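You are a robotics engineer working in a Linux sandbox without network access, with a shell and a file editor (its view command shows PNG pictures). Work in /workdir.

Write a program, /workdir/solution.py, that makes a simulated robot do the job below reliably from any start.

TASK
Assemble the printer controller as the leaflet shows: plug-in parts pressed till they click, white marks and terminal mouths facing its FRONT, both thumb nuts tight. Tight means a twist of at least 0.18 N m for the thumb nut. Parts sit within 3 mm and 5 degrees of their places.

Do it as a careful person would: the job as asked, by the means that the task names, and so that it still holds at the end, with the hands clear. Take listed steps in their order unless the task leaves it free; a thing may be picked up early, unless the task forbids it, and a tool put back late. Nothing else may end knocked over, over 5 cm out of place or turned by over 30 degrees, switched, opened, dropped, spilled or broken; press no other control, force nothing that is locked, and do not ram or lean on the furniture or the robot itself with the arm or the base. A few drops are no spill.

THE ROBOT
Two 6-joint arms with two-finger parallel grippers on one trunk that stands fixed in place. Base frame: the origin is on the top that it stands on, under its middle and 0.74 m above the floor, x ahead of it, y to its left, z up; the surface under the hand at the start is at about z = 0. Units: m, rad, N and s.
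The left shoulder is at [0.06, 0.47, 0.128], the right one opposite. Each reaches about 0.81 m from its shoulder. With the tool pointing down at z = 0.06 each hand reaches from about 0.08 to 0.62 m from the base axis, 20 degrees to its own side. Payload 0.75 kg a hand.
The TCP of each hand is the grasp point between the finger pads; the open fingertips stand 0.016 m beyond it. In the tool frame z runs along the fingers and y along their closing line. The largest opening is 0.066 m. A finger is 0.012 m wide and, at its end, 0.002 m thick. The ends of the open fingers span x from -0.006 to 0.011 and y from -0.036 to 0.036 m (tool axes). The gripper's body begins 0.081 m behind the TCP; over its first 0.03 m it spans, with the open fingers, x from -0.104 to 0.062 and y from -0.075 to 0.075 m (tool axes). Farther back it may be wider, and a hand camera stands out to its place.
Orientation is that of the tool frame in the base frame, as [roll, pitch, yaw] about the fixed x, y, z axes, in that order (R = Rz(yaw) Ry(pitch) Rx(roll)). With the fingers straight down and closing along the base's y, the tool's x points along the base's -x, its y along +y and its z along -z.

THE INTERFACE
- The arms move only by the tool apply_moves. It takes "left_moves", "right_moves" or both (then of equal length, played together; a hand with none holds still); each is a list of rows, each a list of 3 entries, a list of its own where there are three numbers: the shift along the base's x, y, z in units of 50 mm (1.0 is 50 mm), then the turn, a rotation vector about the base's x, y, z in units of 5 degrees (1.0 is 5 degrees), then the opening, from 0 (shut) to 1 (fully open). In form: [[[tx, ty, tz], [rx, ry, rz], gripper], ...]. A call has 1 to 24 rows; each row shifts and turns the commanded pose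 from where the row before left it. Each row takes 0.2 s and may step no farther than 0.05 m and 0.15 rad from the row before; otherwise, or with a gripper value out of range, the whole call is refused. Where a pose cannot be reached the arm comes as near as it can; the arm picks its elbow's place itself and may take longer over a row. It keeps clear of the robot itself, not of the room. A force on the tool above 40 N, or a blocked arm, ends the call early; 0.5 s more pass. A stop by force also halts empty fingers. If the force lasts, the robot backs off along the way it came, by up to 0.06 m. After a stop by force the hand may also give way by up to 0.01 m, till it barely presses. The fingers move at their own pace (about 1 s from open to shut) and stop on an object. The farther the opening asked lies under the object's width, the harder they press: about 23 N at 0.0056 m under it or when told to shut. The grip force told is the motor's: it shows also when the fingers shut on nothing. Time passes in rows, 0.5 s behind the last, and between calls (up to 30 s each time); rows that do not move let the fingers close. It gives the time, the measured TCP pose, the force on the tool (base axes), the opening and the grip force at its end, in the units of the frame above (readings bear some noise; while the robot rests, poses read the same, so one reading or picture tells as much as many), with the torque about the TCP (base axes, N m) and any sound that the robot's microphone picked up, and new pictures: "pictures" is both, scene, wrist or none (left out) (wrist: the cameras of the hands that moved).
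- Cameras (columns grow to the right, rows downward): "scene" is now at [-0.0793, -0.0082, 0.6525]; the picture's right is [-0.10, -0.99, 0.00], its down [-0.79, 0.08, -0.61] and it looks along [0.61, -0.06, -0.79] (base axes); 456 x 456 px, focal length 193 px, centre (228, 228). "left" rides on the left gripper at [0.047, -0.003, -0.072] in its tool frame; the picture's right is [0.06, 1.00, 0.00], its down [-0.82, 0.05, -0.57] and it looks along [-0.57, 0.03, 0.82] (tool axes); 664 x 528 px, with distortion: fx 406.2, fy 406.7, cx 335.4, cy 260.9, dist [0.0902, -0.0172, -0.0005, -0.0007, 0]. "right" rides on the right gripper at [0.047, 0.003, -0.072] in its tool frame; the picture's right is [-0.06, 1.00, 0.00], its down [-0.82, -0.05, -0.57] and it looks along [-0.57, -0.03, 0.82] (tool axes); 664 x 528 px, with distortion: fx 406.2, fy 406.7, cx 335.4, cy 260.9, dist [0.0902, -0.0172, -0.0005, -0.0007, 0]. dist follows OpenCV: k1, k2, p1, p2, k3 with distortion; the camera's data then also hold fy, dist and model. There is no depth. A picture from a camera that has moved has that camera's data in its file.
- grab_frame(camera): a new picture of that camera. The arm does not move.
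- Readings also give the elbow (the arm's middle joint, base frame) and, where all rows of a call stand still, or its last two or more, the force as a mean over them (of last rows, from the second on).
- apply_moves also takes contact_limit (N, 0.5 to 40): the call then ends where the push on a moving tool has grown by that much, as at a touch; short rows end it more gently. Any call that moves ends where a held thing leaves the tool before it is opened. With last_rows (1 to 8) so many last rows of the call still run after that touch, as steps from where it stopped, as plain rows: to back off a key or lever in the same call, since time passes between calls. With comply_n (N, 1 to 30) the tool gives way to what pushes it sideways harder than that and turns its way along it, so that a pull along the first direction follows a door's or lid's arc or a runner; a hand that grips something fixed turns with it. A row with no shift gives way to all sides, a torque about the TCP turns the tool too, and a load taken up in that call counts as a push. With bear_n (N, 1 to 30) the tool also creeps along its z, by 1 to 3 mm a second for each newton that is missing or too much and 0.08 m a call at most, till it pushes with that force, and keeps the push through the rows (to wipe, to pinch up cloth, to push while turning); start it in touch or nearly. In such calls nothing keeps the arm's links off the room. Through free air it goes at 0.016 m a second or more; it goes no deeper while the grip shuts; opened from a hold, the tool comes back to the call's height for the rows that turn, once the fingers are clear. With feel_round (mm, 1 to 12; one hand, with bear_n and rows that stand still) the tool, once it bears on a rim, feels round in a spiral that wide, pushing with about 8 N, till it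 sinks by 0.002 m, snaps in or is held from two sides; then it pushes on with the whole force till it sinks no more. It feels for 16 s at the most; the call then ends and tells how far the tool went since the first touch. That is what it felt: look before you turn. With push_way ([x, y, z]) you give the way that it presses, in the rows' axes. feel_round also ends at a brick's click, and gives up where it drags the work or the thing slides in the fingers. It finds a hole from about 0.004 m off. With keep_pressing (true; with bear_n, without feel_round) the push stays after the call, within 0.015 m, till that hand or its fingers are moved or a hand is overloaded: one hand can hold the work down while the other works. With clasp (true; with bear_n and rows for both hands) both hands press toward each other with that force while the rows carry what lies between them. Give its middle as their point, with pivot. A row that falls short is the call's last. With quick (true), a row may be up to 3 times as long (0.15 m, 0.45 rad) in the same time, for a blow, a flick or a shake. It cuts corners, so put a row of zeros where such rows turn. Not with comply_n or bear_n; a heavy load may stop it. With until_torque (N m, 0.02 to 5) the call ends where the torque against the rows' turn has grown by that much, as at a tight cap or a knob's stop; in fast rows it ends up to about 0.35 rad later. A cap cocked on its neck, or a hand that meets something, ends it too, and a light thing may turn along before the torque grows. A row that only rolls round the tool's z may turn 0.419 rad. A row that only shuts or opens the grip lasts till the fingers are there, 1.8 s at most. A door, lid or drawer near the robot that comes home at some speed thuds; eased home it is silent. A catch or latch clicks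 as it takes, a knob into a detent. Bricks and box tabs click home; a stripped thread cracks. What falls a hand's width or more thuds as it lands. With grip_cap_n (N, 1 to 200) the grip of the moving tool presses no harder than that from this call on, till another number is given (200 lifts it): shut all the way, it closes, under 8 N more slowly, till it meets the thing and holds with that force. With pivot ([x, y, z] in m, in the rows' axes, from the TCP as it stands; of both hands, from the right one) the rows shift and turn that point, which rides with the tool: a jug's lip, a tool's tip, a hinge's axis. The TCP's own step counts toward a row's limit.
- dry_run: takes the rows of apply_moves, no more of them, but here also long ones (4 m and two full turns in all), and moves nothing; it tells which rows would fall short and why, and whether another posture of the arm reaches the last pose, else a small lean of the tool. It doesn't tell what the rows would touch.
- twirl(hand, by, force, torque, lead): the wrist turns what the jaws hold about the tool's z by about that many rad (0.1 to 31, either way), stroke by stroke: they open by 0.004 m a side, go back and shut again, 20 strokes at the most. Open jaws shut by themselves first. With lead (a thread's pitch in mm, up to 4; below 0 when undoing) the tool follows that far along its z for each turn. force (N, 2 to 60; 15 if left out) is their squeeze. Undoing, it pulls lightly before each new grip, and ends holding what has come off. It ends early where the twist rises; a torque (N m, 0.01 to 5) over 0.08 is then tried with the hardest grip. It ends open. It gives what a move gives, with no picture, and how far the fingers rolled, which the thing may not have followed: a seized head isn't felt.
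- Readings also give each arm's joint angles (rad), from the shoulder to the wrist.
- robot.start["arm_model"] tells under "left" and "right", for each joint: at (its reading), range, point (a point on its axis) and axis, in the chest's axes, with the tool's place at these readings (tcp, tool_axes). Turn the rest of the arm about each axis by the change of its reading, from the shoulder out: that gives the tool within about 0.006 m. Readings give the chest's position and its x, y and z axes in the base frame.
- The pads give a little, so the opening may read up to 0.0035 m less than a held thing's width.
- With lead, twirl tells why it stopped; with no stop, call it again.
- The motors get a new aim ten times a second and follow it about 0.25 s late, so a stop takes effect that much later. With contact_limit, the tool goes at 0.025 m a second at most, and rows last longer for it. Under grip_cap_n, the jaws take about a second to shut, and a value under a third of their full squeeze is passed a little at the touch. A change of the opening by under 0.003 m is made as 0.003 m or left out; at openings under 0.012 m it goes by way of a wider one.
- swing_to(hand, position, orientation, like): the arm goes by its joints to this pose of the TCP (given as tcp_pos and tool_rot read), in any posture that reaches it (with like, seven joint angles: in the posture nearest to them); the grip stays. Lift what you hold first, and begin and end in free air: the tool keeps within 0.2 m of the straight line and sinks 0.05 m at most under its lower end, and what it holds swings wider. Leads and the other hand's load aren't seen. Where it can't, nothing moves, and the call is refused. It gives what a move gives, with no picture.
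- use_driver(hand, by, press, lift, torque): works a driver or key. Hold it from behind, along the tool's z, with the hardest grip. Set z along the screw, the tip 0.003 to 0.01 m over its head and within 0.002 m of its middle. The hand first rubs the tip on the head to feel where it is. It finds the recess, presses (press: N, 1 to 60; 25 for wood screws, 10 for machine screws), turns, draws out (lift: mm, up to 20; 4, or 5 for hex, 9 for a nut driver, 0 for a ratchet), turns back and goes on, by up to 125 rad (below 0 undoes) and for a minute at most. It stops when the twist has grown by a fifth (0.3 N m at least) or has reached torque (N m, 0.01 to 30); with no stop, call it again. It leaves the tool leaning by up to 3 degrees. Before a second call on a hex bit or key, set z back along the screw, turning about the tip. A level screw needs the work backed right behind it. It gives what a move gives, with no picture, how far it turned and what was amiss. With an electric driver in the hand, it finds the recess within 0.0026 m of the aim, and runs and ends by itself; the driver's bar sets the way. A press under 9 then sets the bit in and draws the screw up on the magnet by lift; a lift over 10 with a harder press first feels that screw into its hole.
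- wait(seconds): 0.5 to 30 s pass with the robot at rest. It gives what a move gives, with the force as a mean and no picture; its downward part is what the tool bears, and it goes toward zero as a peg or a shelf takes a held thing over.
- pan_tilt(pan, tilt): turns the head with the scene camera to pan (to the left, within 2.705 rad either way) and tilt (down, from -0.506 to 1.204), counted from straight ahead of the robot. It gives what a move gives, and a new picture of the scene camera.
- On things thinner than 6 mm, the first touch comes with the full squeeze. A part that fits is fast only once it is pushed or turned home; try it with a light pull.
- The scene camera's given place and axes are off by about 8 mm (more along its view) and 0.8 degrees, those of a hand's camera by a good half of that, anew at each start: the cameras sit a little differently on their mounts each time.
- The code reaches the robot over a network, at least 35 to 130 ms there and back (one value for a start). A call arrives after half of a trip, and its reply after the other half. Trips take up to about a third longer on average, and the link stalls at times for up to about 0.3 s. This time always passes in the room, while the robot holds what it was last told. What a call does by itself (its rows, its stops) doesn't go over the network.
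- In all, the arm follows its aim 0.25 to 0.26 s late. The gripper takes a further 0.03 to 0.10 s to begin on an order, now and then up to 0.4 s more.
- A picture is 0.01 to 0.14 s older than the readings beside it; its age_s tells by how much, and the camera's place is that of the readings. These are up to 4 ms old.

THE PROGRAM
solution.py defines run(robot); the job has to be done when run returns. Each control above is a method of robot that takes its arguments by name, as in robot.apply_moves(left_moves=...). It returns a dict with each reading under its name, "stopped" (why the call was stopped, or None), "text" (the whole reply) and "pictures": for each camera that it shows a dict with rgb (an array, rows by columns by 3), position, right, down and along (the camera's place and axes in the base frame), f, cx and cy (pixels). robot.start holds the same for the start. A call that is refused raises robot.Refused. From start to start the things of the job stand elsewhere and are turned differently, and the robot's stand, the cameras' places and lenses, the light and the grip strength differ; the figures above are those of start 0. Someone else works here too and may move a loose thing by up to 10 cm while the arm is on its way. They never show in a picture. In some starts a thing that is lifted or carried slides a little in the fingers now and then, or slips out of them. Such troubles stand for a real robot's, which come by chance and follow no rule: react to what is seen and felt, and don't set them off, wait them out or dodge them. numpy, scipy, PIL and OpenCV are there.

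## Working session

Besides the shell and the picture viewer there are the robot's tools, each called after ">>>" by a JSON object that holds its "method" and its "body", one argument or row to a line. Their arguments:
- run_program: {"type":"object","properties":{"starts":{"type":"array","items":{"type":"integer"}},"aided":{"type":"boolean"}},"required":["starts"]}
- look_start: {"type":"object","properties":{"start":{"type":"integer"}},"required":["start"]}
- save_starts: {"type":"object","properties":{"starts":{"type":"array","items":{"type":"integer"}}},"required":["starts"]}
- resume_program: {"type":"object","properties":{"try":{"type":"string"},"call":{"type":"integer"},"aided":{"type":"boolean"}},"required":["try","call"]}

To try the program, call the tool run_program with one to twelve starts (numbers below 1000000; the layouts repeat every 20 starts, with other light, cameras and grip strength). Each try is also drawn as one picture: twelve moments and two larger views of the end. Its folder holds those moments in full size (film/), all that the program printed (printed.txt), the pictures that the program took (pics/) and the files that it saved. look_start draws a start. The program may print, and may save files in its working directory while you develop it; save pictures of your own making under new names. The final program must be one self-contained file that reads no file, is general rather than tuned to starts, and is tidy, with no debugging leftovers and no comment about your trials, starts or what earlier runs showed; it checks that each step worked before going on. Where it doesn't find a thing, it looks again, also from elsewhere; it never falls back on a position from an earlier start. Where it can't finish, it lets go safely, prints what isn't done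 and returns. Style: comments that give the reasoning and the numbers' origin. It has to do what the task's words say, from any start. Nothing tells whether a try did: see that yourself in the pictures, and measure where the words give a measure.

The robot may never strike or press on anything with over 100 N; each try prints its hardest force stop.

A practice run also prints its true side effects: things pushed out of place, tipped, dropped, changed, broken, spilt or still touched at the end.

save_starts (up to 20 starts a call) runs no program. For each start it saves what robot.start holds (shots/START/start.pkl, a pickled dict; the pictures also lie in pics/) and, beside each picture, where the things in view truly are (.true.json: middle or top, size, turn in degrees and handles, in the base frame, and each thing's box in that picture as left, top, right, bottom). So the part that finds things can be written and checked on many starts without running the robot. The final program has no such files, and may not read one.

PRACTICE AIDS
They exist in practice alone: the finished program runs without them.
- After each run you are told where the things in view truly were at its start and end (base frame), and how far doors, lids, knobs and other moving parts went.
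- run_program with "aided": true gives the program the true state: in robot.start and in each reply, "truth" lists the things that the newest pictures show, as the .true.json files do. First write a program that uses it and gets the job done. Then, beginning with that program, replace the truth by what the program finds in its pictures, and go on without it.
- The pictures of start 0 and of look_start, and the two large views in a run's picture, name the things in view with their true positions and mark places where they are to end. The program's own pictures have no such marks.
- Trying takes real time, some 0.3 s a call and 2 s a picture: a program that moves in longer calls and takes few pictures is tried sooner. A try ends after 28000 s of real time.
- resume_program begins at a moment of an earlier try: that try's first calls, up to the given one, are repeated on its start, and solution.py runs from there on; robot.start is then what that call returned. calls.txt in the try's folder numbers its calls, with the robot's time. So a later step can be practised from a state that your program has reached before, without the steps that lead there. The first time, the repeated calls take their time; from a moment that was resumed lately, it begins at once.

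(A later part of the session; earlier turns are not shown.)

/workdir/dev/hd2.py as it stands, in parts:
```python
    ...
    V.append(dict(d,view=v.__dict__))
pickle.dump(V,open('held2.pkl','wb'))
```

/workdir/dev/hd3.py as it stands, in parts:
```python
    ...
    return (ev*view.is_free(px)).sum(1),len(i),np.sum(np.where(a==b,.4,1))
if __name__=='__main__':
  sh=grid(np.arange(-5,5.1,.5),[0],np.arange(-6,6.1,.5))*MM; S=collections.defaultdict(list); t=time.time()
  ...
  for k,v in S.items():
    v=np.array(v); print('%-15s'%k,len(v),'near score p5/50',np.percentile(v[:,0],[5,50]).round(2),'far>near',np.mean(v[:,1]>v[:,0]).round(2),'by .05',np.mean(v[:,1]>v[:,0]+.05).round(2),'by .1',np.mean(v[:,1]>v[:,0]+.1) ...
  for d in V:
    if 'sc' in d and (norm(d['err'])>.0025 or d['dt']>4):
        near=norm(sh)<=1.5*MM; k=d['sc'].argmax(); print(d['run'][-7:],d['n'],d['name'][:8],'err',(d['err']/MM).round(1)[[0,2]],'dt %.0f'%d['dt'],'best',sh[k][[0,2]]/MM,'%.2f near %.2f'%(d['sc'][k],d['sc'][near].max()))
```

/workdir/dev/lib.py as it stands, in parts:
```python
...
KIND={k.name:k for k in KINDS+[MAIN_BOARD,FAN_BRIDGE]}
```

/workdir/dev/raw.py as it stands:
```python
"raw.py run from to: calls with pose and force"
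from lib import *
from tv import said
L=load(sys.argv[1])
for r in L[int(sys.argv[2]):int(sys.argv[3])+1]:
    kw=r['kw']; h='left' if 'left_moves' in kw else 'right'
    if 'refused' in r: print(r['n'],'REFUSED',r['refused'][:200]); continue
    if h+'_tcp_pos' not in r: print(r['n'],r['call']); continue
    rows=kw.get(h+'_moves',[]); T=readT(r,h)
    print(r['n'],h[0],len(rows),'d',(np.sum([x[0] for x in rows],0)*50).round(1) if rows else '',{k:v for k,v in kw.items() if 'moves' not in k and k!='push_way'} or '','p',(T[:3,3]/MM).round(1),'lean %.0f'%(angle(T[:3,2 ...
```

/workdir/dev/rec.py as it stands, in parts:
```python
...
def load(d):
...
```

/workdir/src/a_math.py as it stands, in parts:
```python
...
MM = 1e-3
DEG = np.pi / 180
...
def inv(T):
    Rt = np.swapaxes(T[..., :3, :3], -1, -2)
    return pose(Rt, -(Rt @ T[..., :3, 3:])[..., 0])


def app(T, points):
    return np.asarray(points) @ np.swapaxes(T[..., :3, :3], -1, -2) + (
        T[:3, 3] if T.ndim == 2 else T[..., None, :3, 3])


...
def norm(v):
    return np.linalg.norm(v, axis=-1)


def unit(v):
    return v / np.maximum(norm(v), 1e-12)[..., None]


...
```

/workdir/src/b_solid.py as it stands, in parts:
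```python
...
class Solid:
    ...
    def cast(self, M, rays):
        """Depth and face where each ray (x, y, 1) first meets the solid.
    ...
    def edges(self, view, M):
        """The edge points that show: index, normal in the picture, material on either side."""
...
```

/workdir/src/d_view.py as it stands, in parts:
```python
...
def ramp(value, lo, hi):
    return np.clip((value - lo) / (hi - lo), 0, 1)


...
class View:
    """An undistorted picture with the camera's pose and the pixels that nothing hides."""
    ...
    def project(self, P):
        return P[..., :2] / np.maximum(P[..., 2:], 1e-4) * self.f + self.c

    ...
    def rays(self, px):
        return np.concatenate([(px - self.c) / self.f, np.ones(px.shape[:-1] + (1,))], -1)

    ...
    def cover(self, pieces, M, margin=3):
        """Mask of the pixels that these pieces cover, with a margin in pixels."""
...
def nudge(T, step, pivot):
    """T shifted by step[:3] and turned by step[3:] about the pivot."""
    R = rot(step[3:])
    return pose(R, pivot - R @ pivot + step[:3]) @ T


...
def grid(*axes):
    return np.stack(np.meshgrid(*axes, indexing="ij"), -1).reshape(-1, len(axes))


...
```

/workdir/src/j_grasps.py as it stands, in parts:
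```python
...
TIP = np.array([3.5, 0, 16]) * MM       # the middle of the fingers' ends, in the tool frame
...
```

View /workdir/pics/a.png

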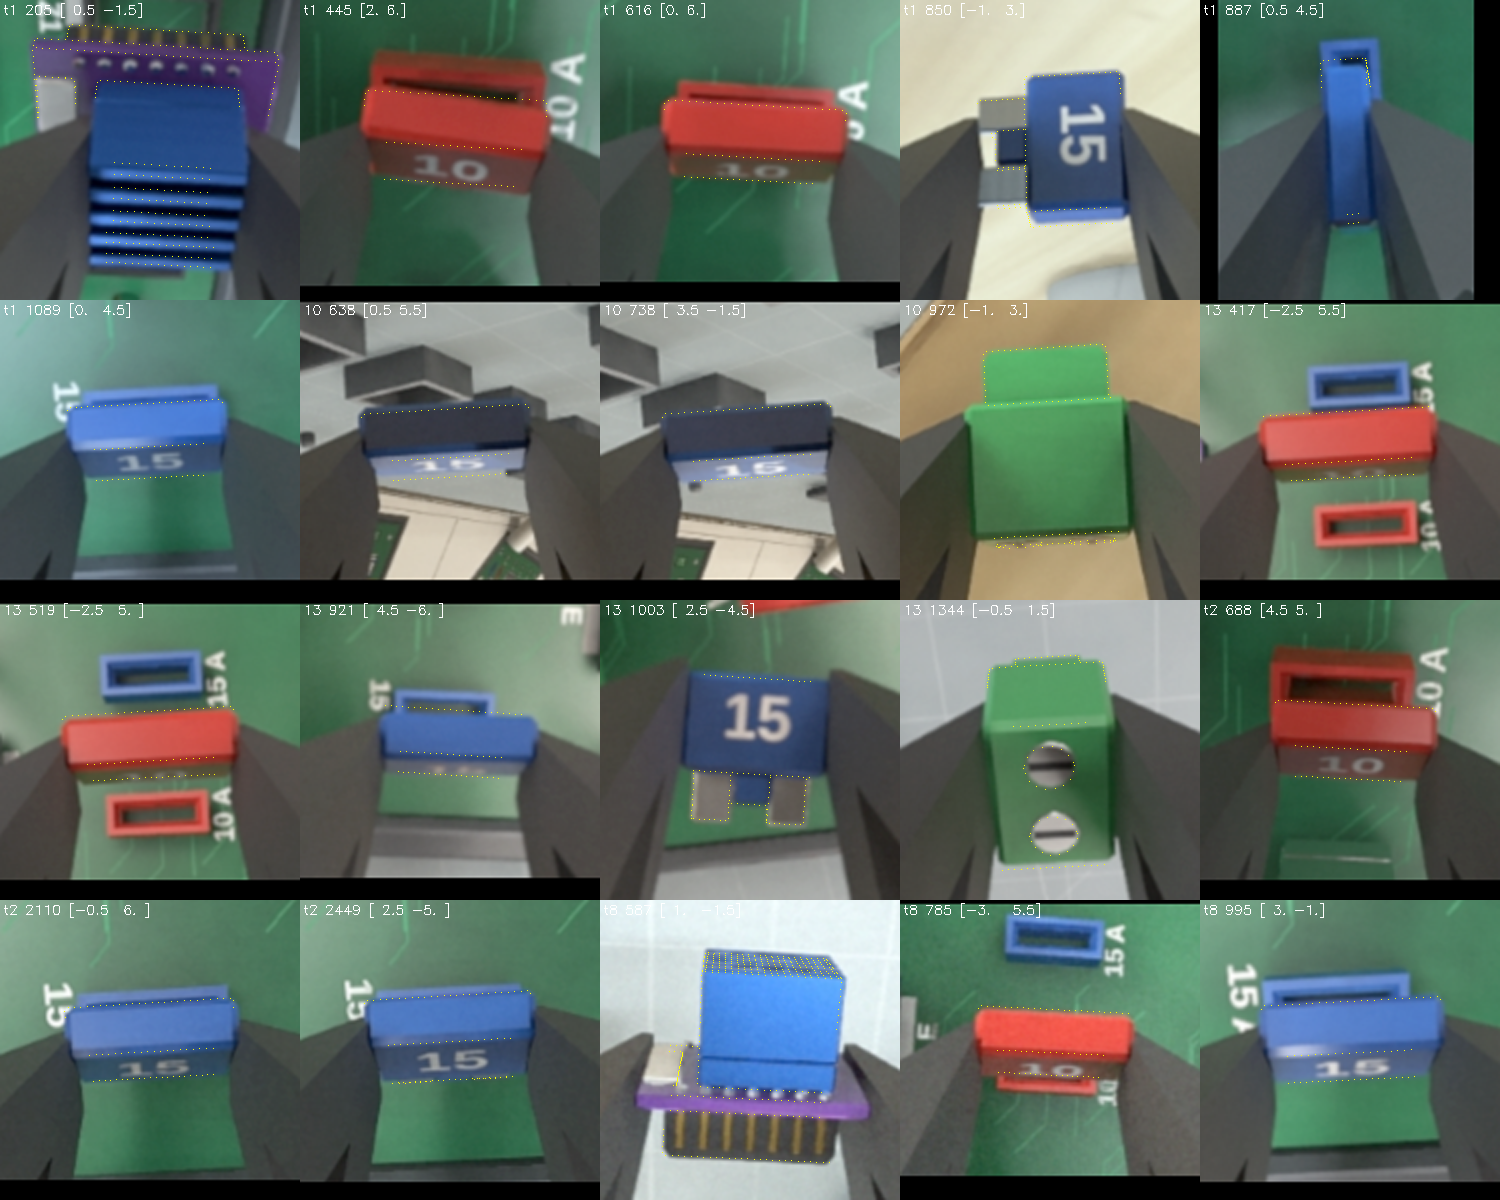

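```bash
cd /workdir/dev && cat > hd5.py <<'E'
from lib import *
import collections
V=pickle.load(open('held2.pkl','rb'))
def mkview(d):
    v=View.__new__(View); v.__dict__.update(d['view']); return v
def creases(view):
    "direction of the picture's edges as a doubled angle, of unit length where there is a clear one"
    c=np.sqrt(view.rgb/view.white+.02); gx,gy=cv2.Sobel(c,-1,1,0,scale=1/8),cv2.Sobel(c,-1,0,1,scale=1/8)
    d=((gx+1j*gy)**2).sum(-1); m=np.sqrt(abs(d))
    d=d/(abs(d)+1e-9)*ramp(m,.004,.016)*np.clip(m/cv2.dilate(m,np.ones((5,5))),0,1)**2*view.free
    return d
def support(solid,view,T,shifts,E):
    M=inv(view.T)@T; i,normal,(a,b)=solid.edges(view,M)
    px=view.project(app(M,solid.points[i])+(shifts@view.T[:3,:3])[:,None]); n2=np.conj((normal@[1,1j])**2)
    best=0
    for s in (-1,0,1):
        u,v=np.moveaxis(np.clip(px+s*normal+.5,0,view.size-1).astype(int),-1,0); best=np.maximum(best,ramp((E[v,u]*n2).real,0,1))
    return best.mean(1) if len(i) else 0*shifts[:,0]
if __name__=='__main__':
  sh=grid(np.arange(-5,5.1,.5),[0],np.arange(-6,6.1,.5))*MM; S=collections.defaultdict(list); t=time.time(); S2=collections.defaultdict(list); ref={}
  for d in V:
    kind=KIND[d['name']]
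    if norm(d['err'])>.02: continue
    v=mkview(d); E=creases(v); d['sc']=support(kind.solid,v,d['H0'],sh,E); mid=app(d['H0'],kind.middle); ray=unit(mid-v.T[:3,3]); d['perp']=sh@unit(np.cross(ray,Y))
    # picture against picture
    key=d['run'],d['ng']
    if key not in ref:
        mask=v.cover(kind.pieces,inv(v.T)@d['H0'],2)&(abs(E)>.3); vv,uu=np.nonzero(mask); ref[key]=(np.c_[uu,vv],E[vv,uu],d['err'],d['dt'])
    else:
        px,e,err,dt=ref[key]; depth=app(inv(v.T),mid)[2]; P=v.rays(px.astype(float))*depth
        uu,vv=np.moveaxis(np.clip(v.project(P+(sh@v.T[:3,:3])[:,None])+.5,0,v.size-1).astype(int),-1,0)
        d['pp']=(E[vv,uu]*np.conj(e)).real.sum(1)/np.sum(abs(e)**2); d['moved']=d['err']-err
  print(time.time()-t)
  for d in V:
    if 'sc' not in d: continue
    near=(norm(sh)<=1.2*MM); far=abs(d['perp'])>1.3*MM
    if norm(d['err'])<.002 and d['dt']<4:
        S[d['name']].append((d['sc'][near].max(),d['sc'][far].max()))
        if 'pp' in d: S2[d['name']].append((d['pp'][norm(sh)<.1*MM].max(),d['pp'][far].max(),norm(sh[d['pp'].argmax()])/MM))
  for SS in (S,S2):
   for k,v in SS.items():
    v=np.array(v); print('%-15s'%k,len(v),'near p0/5/50',np.percentile(v[:,0],[0,5,50]).round(2),'far p50/95/100',np.percentile(v[:,1],[50,95,100]).round(2),'far>near',np.mean(v[:,1]>v[:,0]).round(2),'by .1',np.mean(v[:,1]>v[:,0]+.1).round(2),*(['argmax>1.2mm',np.mean(v[:,2]>1.2).round(2)] if v.shape[1]>2 else []))
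  for d in V:
    if 'sc' in d and (norm(d['err'])>.0025 or d['dt']>6):
        near=norm(sh)<=1.2*MM; k=d['sc'].argmax(); print(d['run'][-7:],d['n'],d['name'][:8],'err',(d['err']/MM).round(1)[[0,2]],'dt %.0f'%d['dt'],'best',sh[k][[0,2]]/MM,'%.2f near %.2f'%(d['sc'][k],d['sc'][near].max()),*(['| moved',(d['moved']/MM).round(1)[[0,2]],sh[d['pp'].argmax()][[0,2]]/MM,'%.2f zero %.2f'%(d['pp'].max(),d['pp'][norm(sh)<.1*MM][0])] if 'pp' in d else []))
E
python hd5.py
```

```text
43.611167430877686
main board      19 near p0/5/50 [0.57 0.58 0.64] far p50/95/100 [nan nan nan] far>near 0.0 by .1 0.0
motor driver    89 near p0/5/50 [0.51 0.56 0.75] far p50/95/100 [0.6  0.7  0.75] far>near 0.01 by .1 0.0
red fuse        68 near p0/5/50 [0.39 0.58 0.72] far p50/95/100 [0.46 0.71 0.86] far>near 0.04 by .1 0.0
blue fuse       93 near p0/5/50 [0.46 0.57 0.72] far p50/95/100 [0.52 0.68 0.75] far>near 0.06 by .1 0.0
network module  15 near p0/5/50 [0.67 0.68 0.73] far p50/95/100 [0.44 0.53 0.56] far>near 0.0 by .1 0.0
terminal block  139 near p0/5/50 [0.45 0.48 0.66] far p50/95/100 [0.4  0.58 0.72] far>near 0.04 by .1 0.0
pillar          35 near p0/5/50 [0.48 0.55 0.65] far p50/95/100 [0.37 0.43 0.45] far>near 0.0 by .1 0.0
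fan bridge      15 near p0/5/50 [0.79 0.81 0.85] far p50/95/100 [nan nan nan] far>near 0.0 by .1 0.0
thumb nut       12 near p0/5/50 [0.51 0.52 0.58] far p50/95/100 [0.32 0.42 0.46] far>near 0.0 by .1 0.0
main board      12 near p0/5/50 [0.52 0.53 0.63] far p50/95/100 [nan nan nan] far>near 0.0 by .1 0.0 argmax>1.2mm 1.0
motor driver    59 near p0/5/50 [0.33 0.48 0.69] far p50/95/100 [0.46 0.55 0.62] far>near 0.03 by .1 0.02 argmax>1.2mm 0.1
red fuse        44 near p0/5/50 [0.35 0.42 0.72] far p50/95/100 [0.29 0.47 0.52] far>near 0.0 by .1 0.0 argmax>1.2mm 0.36
blue fuse       60 near p0/5/50 [0.17 0.33 0.72] far p50/95/100 [0.28 0.48 0.77] far>near 0.03 by .1 0.03 argmax>1.2mm 0.18
network module  10 near p0/5/50 [0.45 0.46 0.64] far p50/95/100 [0.28 0.43 0.46] far>near 0.0 by .1 0.0 argmax>1.2mm 0.0
terminal block  80 near p0/5/50 [0.28 0.38 0.66] far p50/95/100 [0.23 0.32 0.36] far>near 0.0 by .1 0.0 argmax>1.2mm 0.0
pillar          23 near p0/5/50 [0.38 0.38 0.57] far p50/95/100 [0.23 0.41 0.43] far>near 0.0 by .1 0.0 argmax>1.2mm 0.0
fan bridge      10 near p0/5/50 [0.38 0.38 0.62] far p50/95/100 [nan nan nan] far>near 0.0 by .1 0.0 argmax>1.2mm 1.0
thumb nut       5 near p0/5/50 [0.41 0.46 0.69] far p50/95/100 [0.19 0.21 0.21] far>near 0.0 by .1 0.0 argmax>1.2mm 0.0
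_start1 972 blue fus err [-0.7  2.4] dt 1 best [-0.5  1. ] 0.84 near 0.84 | moved [0.3 2.9] [-0.5  4.5] 0.55 zero 0.20
_start1 1004 blue fus err [-1.   0.9] dt 10 best [-1.5  4.5] 0.61 near 0.52
_start1 1007 blue fus err [-0.6  0.8] dt 10 best [-1.5  4.5] 0.58 near 0.52 | moved [ 0.4 -0.1] [ 1.5 -3. ] 0.59 zero 0.58
_start1 1011 blue fus err [-0.7  0.3] dt 10 best [-1.5  4.5] 0.59 near 0.58 | moved [ 0.3 -0.5] [-0.5  1. ] 0.63 zero 0.63
_start1 1041 blue fus err [-1.2  2.7] dt 20 best [ 1.  -1.5] 0.52 near 0.51
_start1 1049 blue fus err [-1.4  3. ] dt 18 best [ 1.  -0.5] 0.33 near 0.33 | moved [-0.2  0.4] [-0.5  1. ] 0.45 zero 0.43
start10 118 main boa err [0.6 4.8] dt 0 best [-5. -6.] nan near 0.40 | moved [0.9 5.3] [-5. -6.] nan zero 0.10
start10 125 main boa err [0.6 4.4] dt 0 best [-5. -6.] nan near 0.40 | moved [0.8 4.8] [-5. -6.] nan zero 0.10
start10 975 terminal err [0.7 2.9] dt 0 best [0.  4.5] 0.71 near 0.59 | moved [1.1 2.1] [1.5 0.5] 0.58 zero 0.09
start10 983 terminal err [0.6 2.5] dt 1 best [0.  4.5] 0.74 near 0.61 | moved [1.  1.8] [1.5 0.5] 0.65 zero 0.17
start10 1280 terminal err [-0.5 -2.6] dt 0 best [ 0.5 -2. ] 0.57 near 0.55 | moved [-0.7 -1.5] [ 0.  -1.5] 0.31 zero 0.21
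start10 1374 terminal err [ 0.2 -5.2] dt 0 best [ 1. -5.] 0.53 near 0.41 | moved [ 0.5 -4.3] [ 1.5 -4. ] 0.30 zero 0.19
start10 1429 terminal err [-0.4 -3.9] dt 1 best [ 0.5 -4. ] 0.56 near 0.40 | moved [-0.9 -2.9] [ 0.5 -4. ] 0.31 zero 0.15
start10 1511 terminal err [-0.6 -1.3] dt 10 best [-1.5  3.5] 0.55 near 0.52 | moved [-0.4 -1.6] [ 1. -2.] 0.32 zero 0.27
start10 1566 terminal err [-0.6 -3.7] dt 1 best [-1.  -1.5] 0.58 near 0.54 | moved [-1.1 -2. ] [ 0. -2.] 0.39 zero 0.20
start10 1830 terminal err [-1.3  2.4] dt 1 best [-3.5  6. ] 0.63 near 0.57 | moved [-1.9  2. ] [-2.5  3.5] 0.51 zero 0.10
start10 1839 terminal err [0.5 2.8] dt 1 best [-0.5  1.5] 0.72 near 0.69 | moved [-0.1  2.4] [-0.5  3. ] 0.68 zero 0.37
start13 1102 blue fus err [1.2 3.4] dt 2 best [1.  2.5] 0.68 near 0.40 | moved [1.  2.6] [0. 5.] 0.67 zero 0.12
start13 1104 blue fus err [1.  2.9] dt 1 best [1.  1.5] 0.75 near 0.56 | moved [0.8 2.1] [0.5 3.5] 0.69 zero 0.19
start13 1181 network  err [1.1 3.2] dt 2 best [0.5 1.5] 0.76 near 0.73 | moved [1.2 2.5] [0.5 1.5] 0.37 zero 0.21
start13 1186 network  err [1.2 3.2] dt 2 best [0.  2.5] 0.75 near 0.72 | moved [1.3 2.5] [0.5 1.5] 0.37 zero 0.20
_start2 179 motor dr err [ 1.9 -0.1] dt 1 best [0.5 1. ] 0.67 near 0.67
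_start2 363 motor dr err [2.7 0.3] dt 1 best [ 1.5 -2. ] 0.79 near 0.77
_start2 1992 red fuse err [-0.7 -0.1] dt 10 best [-1.5  2.5] 0.56 near 0.55
_start2 1994 red fuse err [-0.5 -0.7] dt 11 best [-1.5  2.5] 0.56 near 0.55 | moved [ 0.2 -0.6] [0. 0.] 0.83 zero 0.83
_start2 2824 terminal err [-0.3 -9.3] dt 3 best [-2. -6.] 0.35 near 0.23 | moved [-1.5 -8.6] [-0.5 -6. ] 0.38 zero 0.07
_start8 144 main boa err [-1.3 -6.8] dt 25 best [-4.5 -6. ] nan near 0.24 | moved [-1.7 -6.4] [-4. -6.] nan zero 0.02
_start8 612 motor dr err [-0.1 -3.3] dt 1 best [ 0.  -3.5] 0.61 near 0.48
_start8 614 motor dr err [-0.4 -3.7] dt 1 best [ 0.  -3.5] 0.64 near 0.50 | moved [-0.3 -0.4] [0. 0.] 0.61 zero 0.61
_start8 622 motor dr err [-0.9 -3.6] dt 1 best [ 0.5 -4.5] 0.62 near 0.48 | moved [-0.7 -0.3] [0. 0.] 0.62 zero 0.62/workdir/dev/hd5.py:10: RuntimeWarning: invalid value encountered in divide
  d=d/(abs(d)+1e-9)*ramp(m,.004,.016)*np.clip(m/cv2.dilate(m,np.ones((5,5))),0,1)**2*view.free
```

```bash
cd /workdir/dev && python raw.py 025_start8 604 612 | cut -c1-110; python tv.py 025_start8 596 612 | cut -c1-150; cat > hd6.py <<'E'
from lib import *
import collections
V=pickle.load(open('held2.pkl','rb'))
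def mkview(d):
    v=View.__new__(View); v.__dict__.update(d['view']); return v
def creases(view):
    c=np.sqrt(view.rgb/view.white+.02); gx,gy=cv2.Sobel(c,-1,1,0,scale=1/8),cv2.Sobel(c,-1,0,1,scale=1/8)
    d=((gx+1j*gy)**2).sum(-1); m=np.sqrt(abs(d))+1e-6
    return d/m**2*ramp(m,.004,.016)*(m/cv2.dilate(m,np.ones((5,5))))**2*view.free
def support(view,E,P,normal):
    px=view.project(P); n2=np.conj((normal@[1,1j])**2); best=0
    for s in (-1,0,1):
        u,v=np.moveaxis(np.clip(px+s*normal+.5,0,view.size-1).astype(int),-1,0); best=np.maximum(best,(E[v,u]*n2).real)
    return best.sum(-1)/(len(normal)+10)
sh=grid(np.arange(-5,5.1,.5),[0],np.arange(-6,6.1,.5))*MM; turns=np.array([0,-6,6,-12,12,-18,18,-26,26])
if __name__=='__main__':
  t=time.time(); ref={}; out=[]
  for d in V:
    kind=KIND[d['name']]; solid=kind.solid
    if norm(d['err'])>.02: continue
    v=mkview(d); E=creases(v); key=d['run'],d['ng']; S=sh@v.T[:3,:3]; A=[];B=[]
    for turn in turns:
        M=inv(v.T)@nudge(d['H0'],np.r_[0,0,0,0,turn*DEG,0],TIP-.004*Z); i,n,_=solid.edges(v,M); few=slice(None,None,len(i)//200+1)
        A.append(support(v,E,app(M,solid.points[i[few]])+S[:,None],n[few]))
        if key in ref: P,n=ref[key][:2]; B.append(support(v,E,app(M,P)+S[:,None],n))
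    M=inv(v.T)@d['H0']; moved=d['err']-ref[key][2] if key in ref else d['err']
    if key not in ref:
        vv,uu=np.nonzero(v.cover(kind.pieces,M,2)&(abs(E)>.85)); k=slice(None,None,len(uu)//300+1); vv,uu=vv[k],uu[k]; rays=v.rays(np.c_[uu,vv].astype(float)); depth,face=solid.cast(M,rays)
        depth=np.where(face<0,app(M,kind.middle)[2],depth); w=np.sqrt(E[vv,uu]); ref[key]=(app(inv(M),rays*depth[:,None]),unit(np.c_[w.real,w.imag]),d['err'])
    out.append(dict({k:x for k,x in d.items() if k!='view'},A=np.array(A),B=np.array(B),moved=moved))
  print(time.time()-t); pickle.dump(out,open('held4.pkl','wb'))
E
python hd6.py; cat > hd7.py <<'E'
from hd6 import *
H=pickle.load(open('held4.pkl','rb'))
def decide(d,useB,pm=.012,pt=.004):
    sc=(d['A']+d['B'])/2 if useB and len(d['B']) else d['A']
    near=sc[0,norm(sh)<=1.2*MM].max(); tot=sc-pm*norm(sh)/MM-pt*abs(turns)[:,None]; j,k=np.unravel_index(tot.argmax(),tot.shape)
    return near,tot[j,k]-near,sc[j,k],sh[k][[0,2]]/MM,turns[j]
for useB in (0,1):
    print('learned' if useB else 'model only'); G=[];N=[]
    for d in H:
        if useB and not len(d['B']): continue
        near,gain,sc,s,t=decide(d,useB); good=norm(d['err'])<.002 and d['dt']<4
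        if good: G.append(gain); N.append(near)
        if (not good and (norm(d['err'])>.0028 or d['dt']>6)) and not useB and d['k']==0 or gain>(.02 if good else -9) and (useB or good) and (good or norm(d['moved'])>.0023 or d['dt']>6): print(' ','ok ' if good else 'BAD',d['run'][-7:],d['n'],d['k'],d['name'][:8],'err',(d['err']/MM).round(1)[[0,2]],'dt %.0f'%d['dt'],'| near %.2f gain %.2f sc %.2f'%(near,gain,sc),s,t)
    print(np.percentile(G,[50,95,99,100]),np.percentile(N,[0,1,5,50]))
E
python hd7.py
```

```text
604 l 2 d [ 0.7  1.3 -5.4]  p [224.4 -74.7  51.7] lean 3 F [-5 16 -1] w 31.9 |: 1, the hardest at 40 N
605 l 2 d [ 0.6 -1.  -0.1]  p [224.7 -76.   51.3] lean 3 F [-6 17 -2] w 31.9 |: 1, the hardest at 40 N
606 l 6 d [  0.1   1.1 -15.8]  p [224.8 -74.8  36.1] lean 3 F [-3  9  1] w 31.9 |: 1, the hardest at 40 N
607 l 4 d [ 0.2 -0.6 -7.8]  p [225.4 -76.3  32.7] lean 3 F [ 0 -1  3] w 31.9 |: 1, the hardest at 40 N
608 l 2 d [-0.2  0.4 -2. ]  p [225.2 -75.4  29.8] lean 3 F [ 0 -2  3] w 31.9 |: 1, the hardest at 40 N
609 l 1 d [0. 0. 0.]  p [224.6 -74.6  26.7] lean 3 F [-6 15  0] w 23.9 |: 1, the hardest at 40 N
610 l 7 d [ 0.3 -1.2 30.6]  p [224.6 -73.9  39.4] lean 3 F [ 2 -6 -5] w 23.9 |: 1, the hardest at 40 N
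611 l 7 d [-0.5  1.4 32. ]  p [225.3 -74.   70.1] lean 3 F [ 2 -6 -4] w 23.9 |: 1, the hardest at 40 N
612 l 1 d [0. 0. 0.] {'pictures': 'wrist'} p [225.3 -74.   70.5] lean 3 F [ 2 -5 -6] w 23.9 |: 1, the hardest 
599 stock 3 moto 228,-71,21 t105 w0.46 a0.80 l0.2
599 move motor driver left via cost 18.1 tilt 105 lean 0/0 w 24.9 gap 3.5 tip [-7  0  6] y [0 1 0] z [-1.   0.   0.3]
602 before [0.1 0.1 -0.0 | 0 1 -0] a 0.71 n 464 
609 gripped 23.9 of 24.9 [ 0.2 -0.2  0.6]
612 held [-1.2 -0.1 -5.0 | 1 -11 -0] a 0.76 n 391 w 23.9
63.45959997177124
model only
  ok  _start1 706 1 red fuse err [ 0.  -0.6] dt 2 | near 0.31 gain 0.07 sc 0.40 [0. 0.] -6
  ok  _start1 763 1 red fuse err [0.4 0.1] dt 1 | near 0.32 gain 0.07 sc 0.52 [2. 1.] 26
  ok  _start1 887 3 blue fus err [-1.1 -1.1] dt 0 | near 0.47 gain 0.03 sc 0.57 [-0.5  4. ] 6
  BAD _start1 1004 0 blue fus err [-1.   0.9] dt 10 | near 0.42 gain 0.02 sc 0.50 [-1.5  4.5] 0
  BAD _start1 1041 0 blue fus err [-1.2  2.7] dt 20 | near 0.39 gain 0.01 sc 0.43 [0. 0.] 6
  ok  _start1 1169 0 blue fus err [-0.4  0.1] dt 3 | near 0.54 gain 0.03 sc 0.66 [-5.  -2.5] 6
  ok  _start1 1176 1 blue fus err [ 0.5 -0. ] dt 3 | near 0.61 gain 0.09 sc 0.76 [0.5 0. ] 12
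  ok  _start1 1237 2 blue fus err [1.1 0.3] dt 0 | near 0.61 gain 0.08 sc 0.77 [1. 0.] 18
  ok  _start1 1680 2 terminal err [-0.6 -1.4] dt 0 | near 0.42 gain 0.02 sc 0.49 [ 0.5 -3.5] 0
  ok  start10 465 3 red fuse err [0.6 1.3] dt 1 | near 0.60 gain 0.03 sc 0.71 [0.5 0. ] 18
  ok  start10 542 2 blue fus err [1.  0.3] dt 0 | near 0.65 gain 0.04 sc 0.74 [1.  1.5] 6
  ok  start10 645 2 blue fus err [1.9 0.5] dt 0 | near 0.66 gain 0.03 sc 0.72 [0.5 0. ] -6
  ok  start10 972 0 terminal err [-0.4  0.8] dt 0 | near 0.67 gain 0.03 sc 0.73 [-0.5  2. ] 0
  ok  start10 1011 1 terminal err [-0.3  0.3] dt 0 | near 0.60 gain 0.03 sc 0.67 [-0.5  0.5] 6
  ok  start10 1462 1 terminal err [0.5 1.7] dt 3 | near 0.42 gain 0.04 sc 0.49 [0.5 0. ] -6
  ok  start10 1603 0 terminal err [-1.  -0.8] dt 0 | near 0.45 gain 0.02 sc 0.49 [ 0.  -1.5] 0
  ok  start13 430 3 red fuse err [1.2 0.2] dt 0 | near 0.62 gain 0.03 sc 0.72 [1. 1.] 12
  ok  start13 523 2 red fuse err [ 0.4 -0.4] dt 0 | near 0.56 gain 0.07 sc 0.66 [0.5 0. ] 6
  ok  start13 746 1 blue fus err [-0.1  0.2] dt 0 | near 0.58 gain 0.05 sc 0.67 [-0.5  0. ] 6
  ok  start13 816 0 blue fus err [ 0.1 -1.3] dt 0 | near 0.57 gain 0.04 sc 0.64 [-0.5 -1. ] 6
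  ok  start13 918 0 blue fus err [-0.1  1. ] dt 3 | near 0.61 gain 0.08 sc 0.74 [0.5 0. ] 12
  ok  start13 921 1 blue fus err [-0.6  0.9] dt 3 | near 0.62 gain 0.04 sc 0.72 [0.5 0. ] 12
  ok  start13 1662 1 terminal err [-0.1 -1.4] dt 1 | near 0.49 gain 0.05 sc 0.58 [-1.  0.] -6
  ok  start13 1772 0 pillar err [-0.3  0.7] dt 0 | near 0.46 gain 0.13 sc 0.63 [-1.   2.5] 0
  ok  start13 1775 1 pillar err [0.4 1.1] dt 2 | near 0.55 gain 0.09 sc 0.67 [-1.   2.5] 0
  ok  start13 1777 2 pillar err [0.4 0.4] dt 2 | near 0.54 gain 0.10 sc 0.67 [-1.   2.5] 0
  BAD _start2 363 0 motor dr err [2.7 0.3] dt 1 | near 0.72 gain -0.01 sc 0.72 [0. 1.] 0
  ok  _start2 651 0 red fuse err [-1.4  0.1] dt 0 | near 0.53 gain 0.04 sc 0.60 [ 0. -1.] 6
  BAD _start2 1992 0 red fuse err [-0.7 -0.1] dt 10 | near 0.52 gain 0.02 sc 0.57 [-0.5  0. ] -6
  ok  _start2 2758 1 terminal err [ 0.3 -1.3] dt 1 | near 0.51 gain 0.08 sc 0.65 [-1.   2.5] 6
  ok  _start8 288 1 motor dr err [-0.5 -1.7] dt 0 | near 0.55 gain 0.03 sc 0.62 [-0.5 -2.5] 0
  ok  _start8 585 0 motor dr err [-0.3 -0.3] dt 0 | near 0.47 gain 0.06 sc 0.58 [-2.   0.5] -6
  ok  _start8 587 1 motor dr err [ 0.1 -0. ] dt 1 | near 0.51 gain 0.03 sc 0.58 [0.5 1. ] -6
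  BAD _start8 612 0 motor dr err [-0.1 -3.3] dt 1 | near 0.46 gain 0.07 sc 0.57 [ 0.  -3.5] 0
  ok  _start8 751 0 red fuse err [-0.6  0.6] dt 0 | near 0.65 gain 0.04 sc 0.71 [0. 0.] 6
  ok  _start8 785 1 red fuse err [-0.3 -0.3] dt 1 | near 0.66 gain 0.05 sc 0.79 [0.5 0. ] 18
  ok  _start8 1230 0 blue fus err [ 1.7 -0.2] dt 2 | near 0.63 gain 0.04 sc 0.70 [0.5 0.5] 6
  ok  _start8 1277 2 blue fus err [0.9 0.8] dt 0 | near 0.69 gain 0.03 sc 0.81 [1.5 1. ] 18
  ok  _start8 1286 3 blue fus err [0.3 0.9] dt 0 | near 0.61 gain 0.10 sc 0.80 [1.5 1. ] 18
  ok  _start8 1532 2 blue fus err [0.3 0.6] dt 1 | near 0.61 gain 0.05 sc 0.71 [0.5 0. ] 12
  ok  _start8 1618 3 network  err [-0.   0.1] dt 0 | near 0.67 gain 0.02 sc 0.72 [ 0.5 -0.5] -6
  ok  _start8 1682 0 terminal err [ 0.2 -1.1] dt 1 | near 0.63 gain 0.02 sc 0.69 [-1.  1.] 6
  ok  _start8 1686 1 terminal err [-0.4 -0.4] dt 0 | near 0.58 gain 0.03 sc 0.63 [-0.5  0. ] 6
[-0.01  0.03  0.08  0.13] [0.31 0.41 0.48 0.64]
learned
  BAD _start1 306 3 motor dr err [0.5 2. ] dt 1 | near 0.67 gain -0.01 sc 0.66 [0.5 0.5] 0
  BAD _start1 880 1 blue fus err [-0.7 -1.4] dt 0 | near 0.38 gain -0.01 sc 0.38 [-0.5  0. ] 0
  BAD _start1 885 2 blue fus err [-0.5 -1.6] dt 1 | near 0.45 gain 0.00 sc 0.45 [0. 0.] 0
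  BAD _start1 894 4 blue fus err [-0.9 -2. ] dt 0 | near 0.42 gain -0.01 sc 0.42 [-0.5 -0.5] 0
  BAD _start1 913 7 blue fus err [-1.5 -1.1] dt 0 | near 0.43 gain 0.00 sc 0.43 [0. 0.] 0
  BAD _start1 972 12 blue fus err [-0.7  2.4] dt 1 | near 0.47 gain -0.01 sc 0.46 [0. 0.] 0
  BAD _start1 1007 1 blue fus err [-0.6  0.8] dt 10 | near 0.54 gain -0.01 sc 0.54 [ 0.5 -1. ] 0
  BAD _start1 1011 2 blue fus err [-0.7  0.3] dt 10 | near 0.57 gain -0.00 sc 0.57 [0. 0.] 0
  BAD _start1 1049 1 blue fus err [-1.4  3. ] dt 18 | near 0.35 gain -0.01 sc 0.35 [0. 0.] 0
  ok  _start1 1176 1 blue fus err [ 0.5 -0. ] dt 3 | near 0.61 gain 0.04 sc 0.67 [0. 0.] 6
  ok  _start1 1389 1 terminal err [-0.3 -0.2] dt 0 | near 0.61 gain 0.03 sc 0.67 [ 0.5 -2. ] 0
  BAD start10 118 1 main boa err [0.6 4.8] dt 0 | near 0.34 gain 0.16 sc 0.55 [0.  4.5] 0
  BAD start10 125 2 main boa err [0.6 4.4] dt 0 | near 0.33 gain 0.16 sc 0.54 [0.  4.5] 0
  BAD start10 168 1 motor dr err [ 1.8 -1.5] dt 0 | near 0.78 gain -0.01 sc 0.77 [0. 0.] 0
  BAD start10 172 2 motor dr err [ 1.9 -0.9] dt 0 | near 0.78 gain -0.00 sc 0.78 [0. 0.] 0
  BAD start10 641 1 blue fus err [2.  0.3] dt 0 | near 0.62 gain -0.01 sc 0.62 [0.5 0.5] 0
  BAD start10 975 1 terminal err [0.7 2.9] dt 0 | near 0.53 gain 0.12 sc 0.67 [1. 1.] 0
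  BAD start10 983 2 terminal err [0.6 2.5] dt 1 | near 0.55 gain 0.15 sc 0.72 [1. 1.] 0
  BAD start10 1374 2 terminal err [ 0.2 -5.2] dt 0 | near 0.34 gain 0.02 sc 0.41 [ 0.5 -4. ] 0
  BAD start10 1429 2 terminal err [-0.4 -3.9] dt 1 | near 0.37 gain 0.10 sc 0.51 [ 0. -3.] 0
  BAD start10 1511 2 terminal err [-0.6 -1.3] dt 10 | near 0.44 gain 0.04 sc 0.52 [-1.  0.] -6
  BAD start10 1830 1 terminal err [-1.3  2.4] dt 1 | near 0.54 gain 0.01 sc 0.57 [-1.5  0.5] 0
  BAD start10 1839 2 terminal err [0.5 2.8] dt 1 | near 0.65 gain 0.01 sc 0.70 [-0.5  2.5] 0
  ok  start13 921 1 blue fus err [-0.6  0.9] dt 3 | near 0.65 gain 0.03 sc 0.74 [0.5 1. ] 12
  BAD start13 1102 1 blue fus err [1.2 3.4] dt 2 | near 0.43 gain 0.22 sc 0.68 [1.  2.5] 0
  BAD start13 1181 2 network  err [1.1 3.2] dt 2 | near 0.61 gain 0.00 sc 0.64 [0.  2.5] 0
  BAD start13 1186 3 network  err [1.2 3.2] dt 2 | near 0.60 gain 0.00 sc 0.62 [0.5 1.5] 0
  BAD start13 1400 1 terminal err [0.9 1.7] dt 3 | near 0.54 gain 0.00 sc 0.57 [-1.   2.5] 0
  BAD start13 1522 1 terminal err [0.6 1.6] dt 1 | near 0.63 gain -0.01 sc 0.63 [0.  0.5] 0
  BAD start13 1589 1 terminal err [-0.6  1.6] dt 2 | near 0.72 gain -0.01 sc 0.72 [-0.5  1. ] 0
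  ok  start13 1662 1 terminal err [-0.1 -1.4] dt 1 | near 0.50 gain 0.02 sc 0.57 [-1.   2.5] 6
  ok  _start2 260 1 motor dr err [0.5 0.2] dt 0 | near 0.53 gain 0.03 sc 0.60 [0. 0.] -12
  BAD _start2 270 2 motor dr err [1.2 0.5] dt 0 | near 0.55 gain 0.04 sc 0.64 [ 0.  -0.5] -12
  BAD _start2 371 2 motor dr err [ 0.8 -0.4] dt 1 | near 0.72 gain -0.01 sc 0.72 [ 0.5 -0.5] 0
  ok  _start2 584 1 red fuse err [ 1.4 -0.2] dt 0 | near 0.64 gain 0.03 sc 0.69 [0. 0.] -6
  ok  _start2 592 2 red fuse err [ 1.  -0.7] dt 0 | near 0.68 gain 0.03 sc 0.73 [0. 0.] -6
  BAD _start2 1994 1 red fuse err [-0.5 -0.7] dt 11 | near 0.66 gain 0.00 sc 0.66 [0. 0.] 0
  BAD _start2 2458 3 blue fus err [0.9 0.3] dt 0 | near 0.72 gain 0.00 sc 0.72 [0. 0.] 0
  BAD _start2 2793 1 terminal err [ 0.  -1.5] dt 0 | near 0.61 gain 0.00 sc 0.61 [0. 0.] 0
  BAD _start2 2824 4 terminal err [-0.3 -9.3] dt 3 | near 0.24 gain 0.12 sc 0.43 [-1. -6.] 0
  BAD _start8 144 3 main boa err [-1.3 -6.8] dt 25 | near 0.20 gain 0.02 sc 0.26 [-3.  -0.5] 0
  ok  _start8 1686 1 terminal err [-0.4 -0.4] dt 0 | near 0.55 gain 0.04 sc 0.64 [ 0.5 -1.5] 6
[-0.01  0.    0.03  0.04] [0.32 0.38 0.48 0.66]
```

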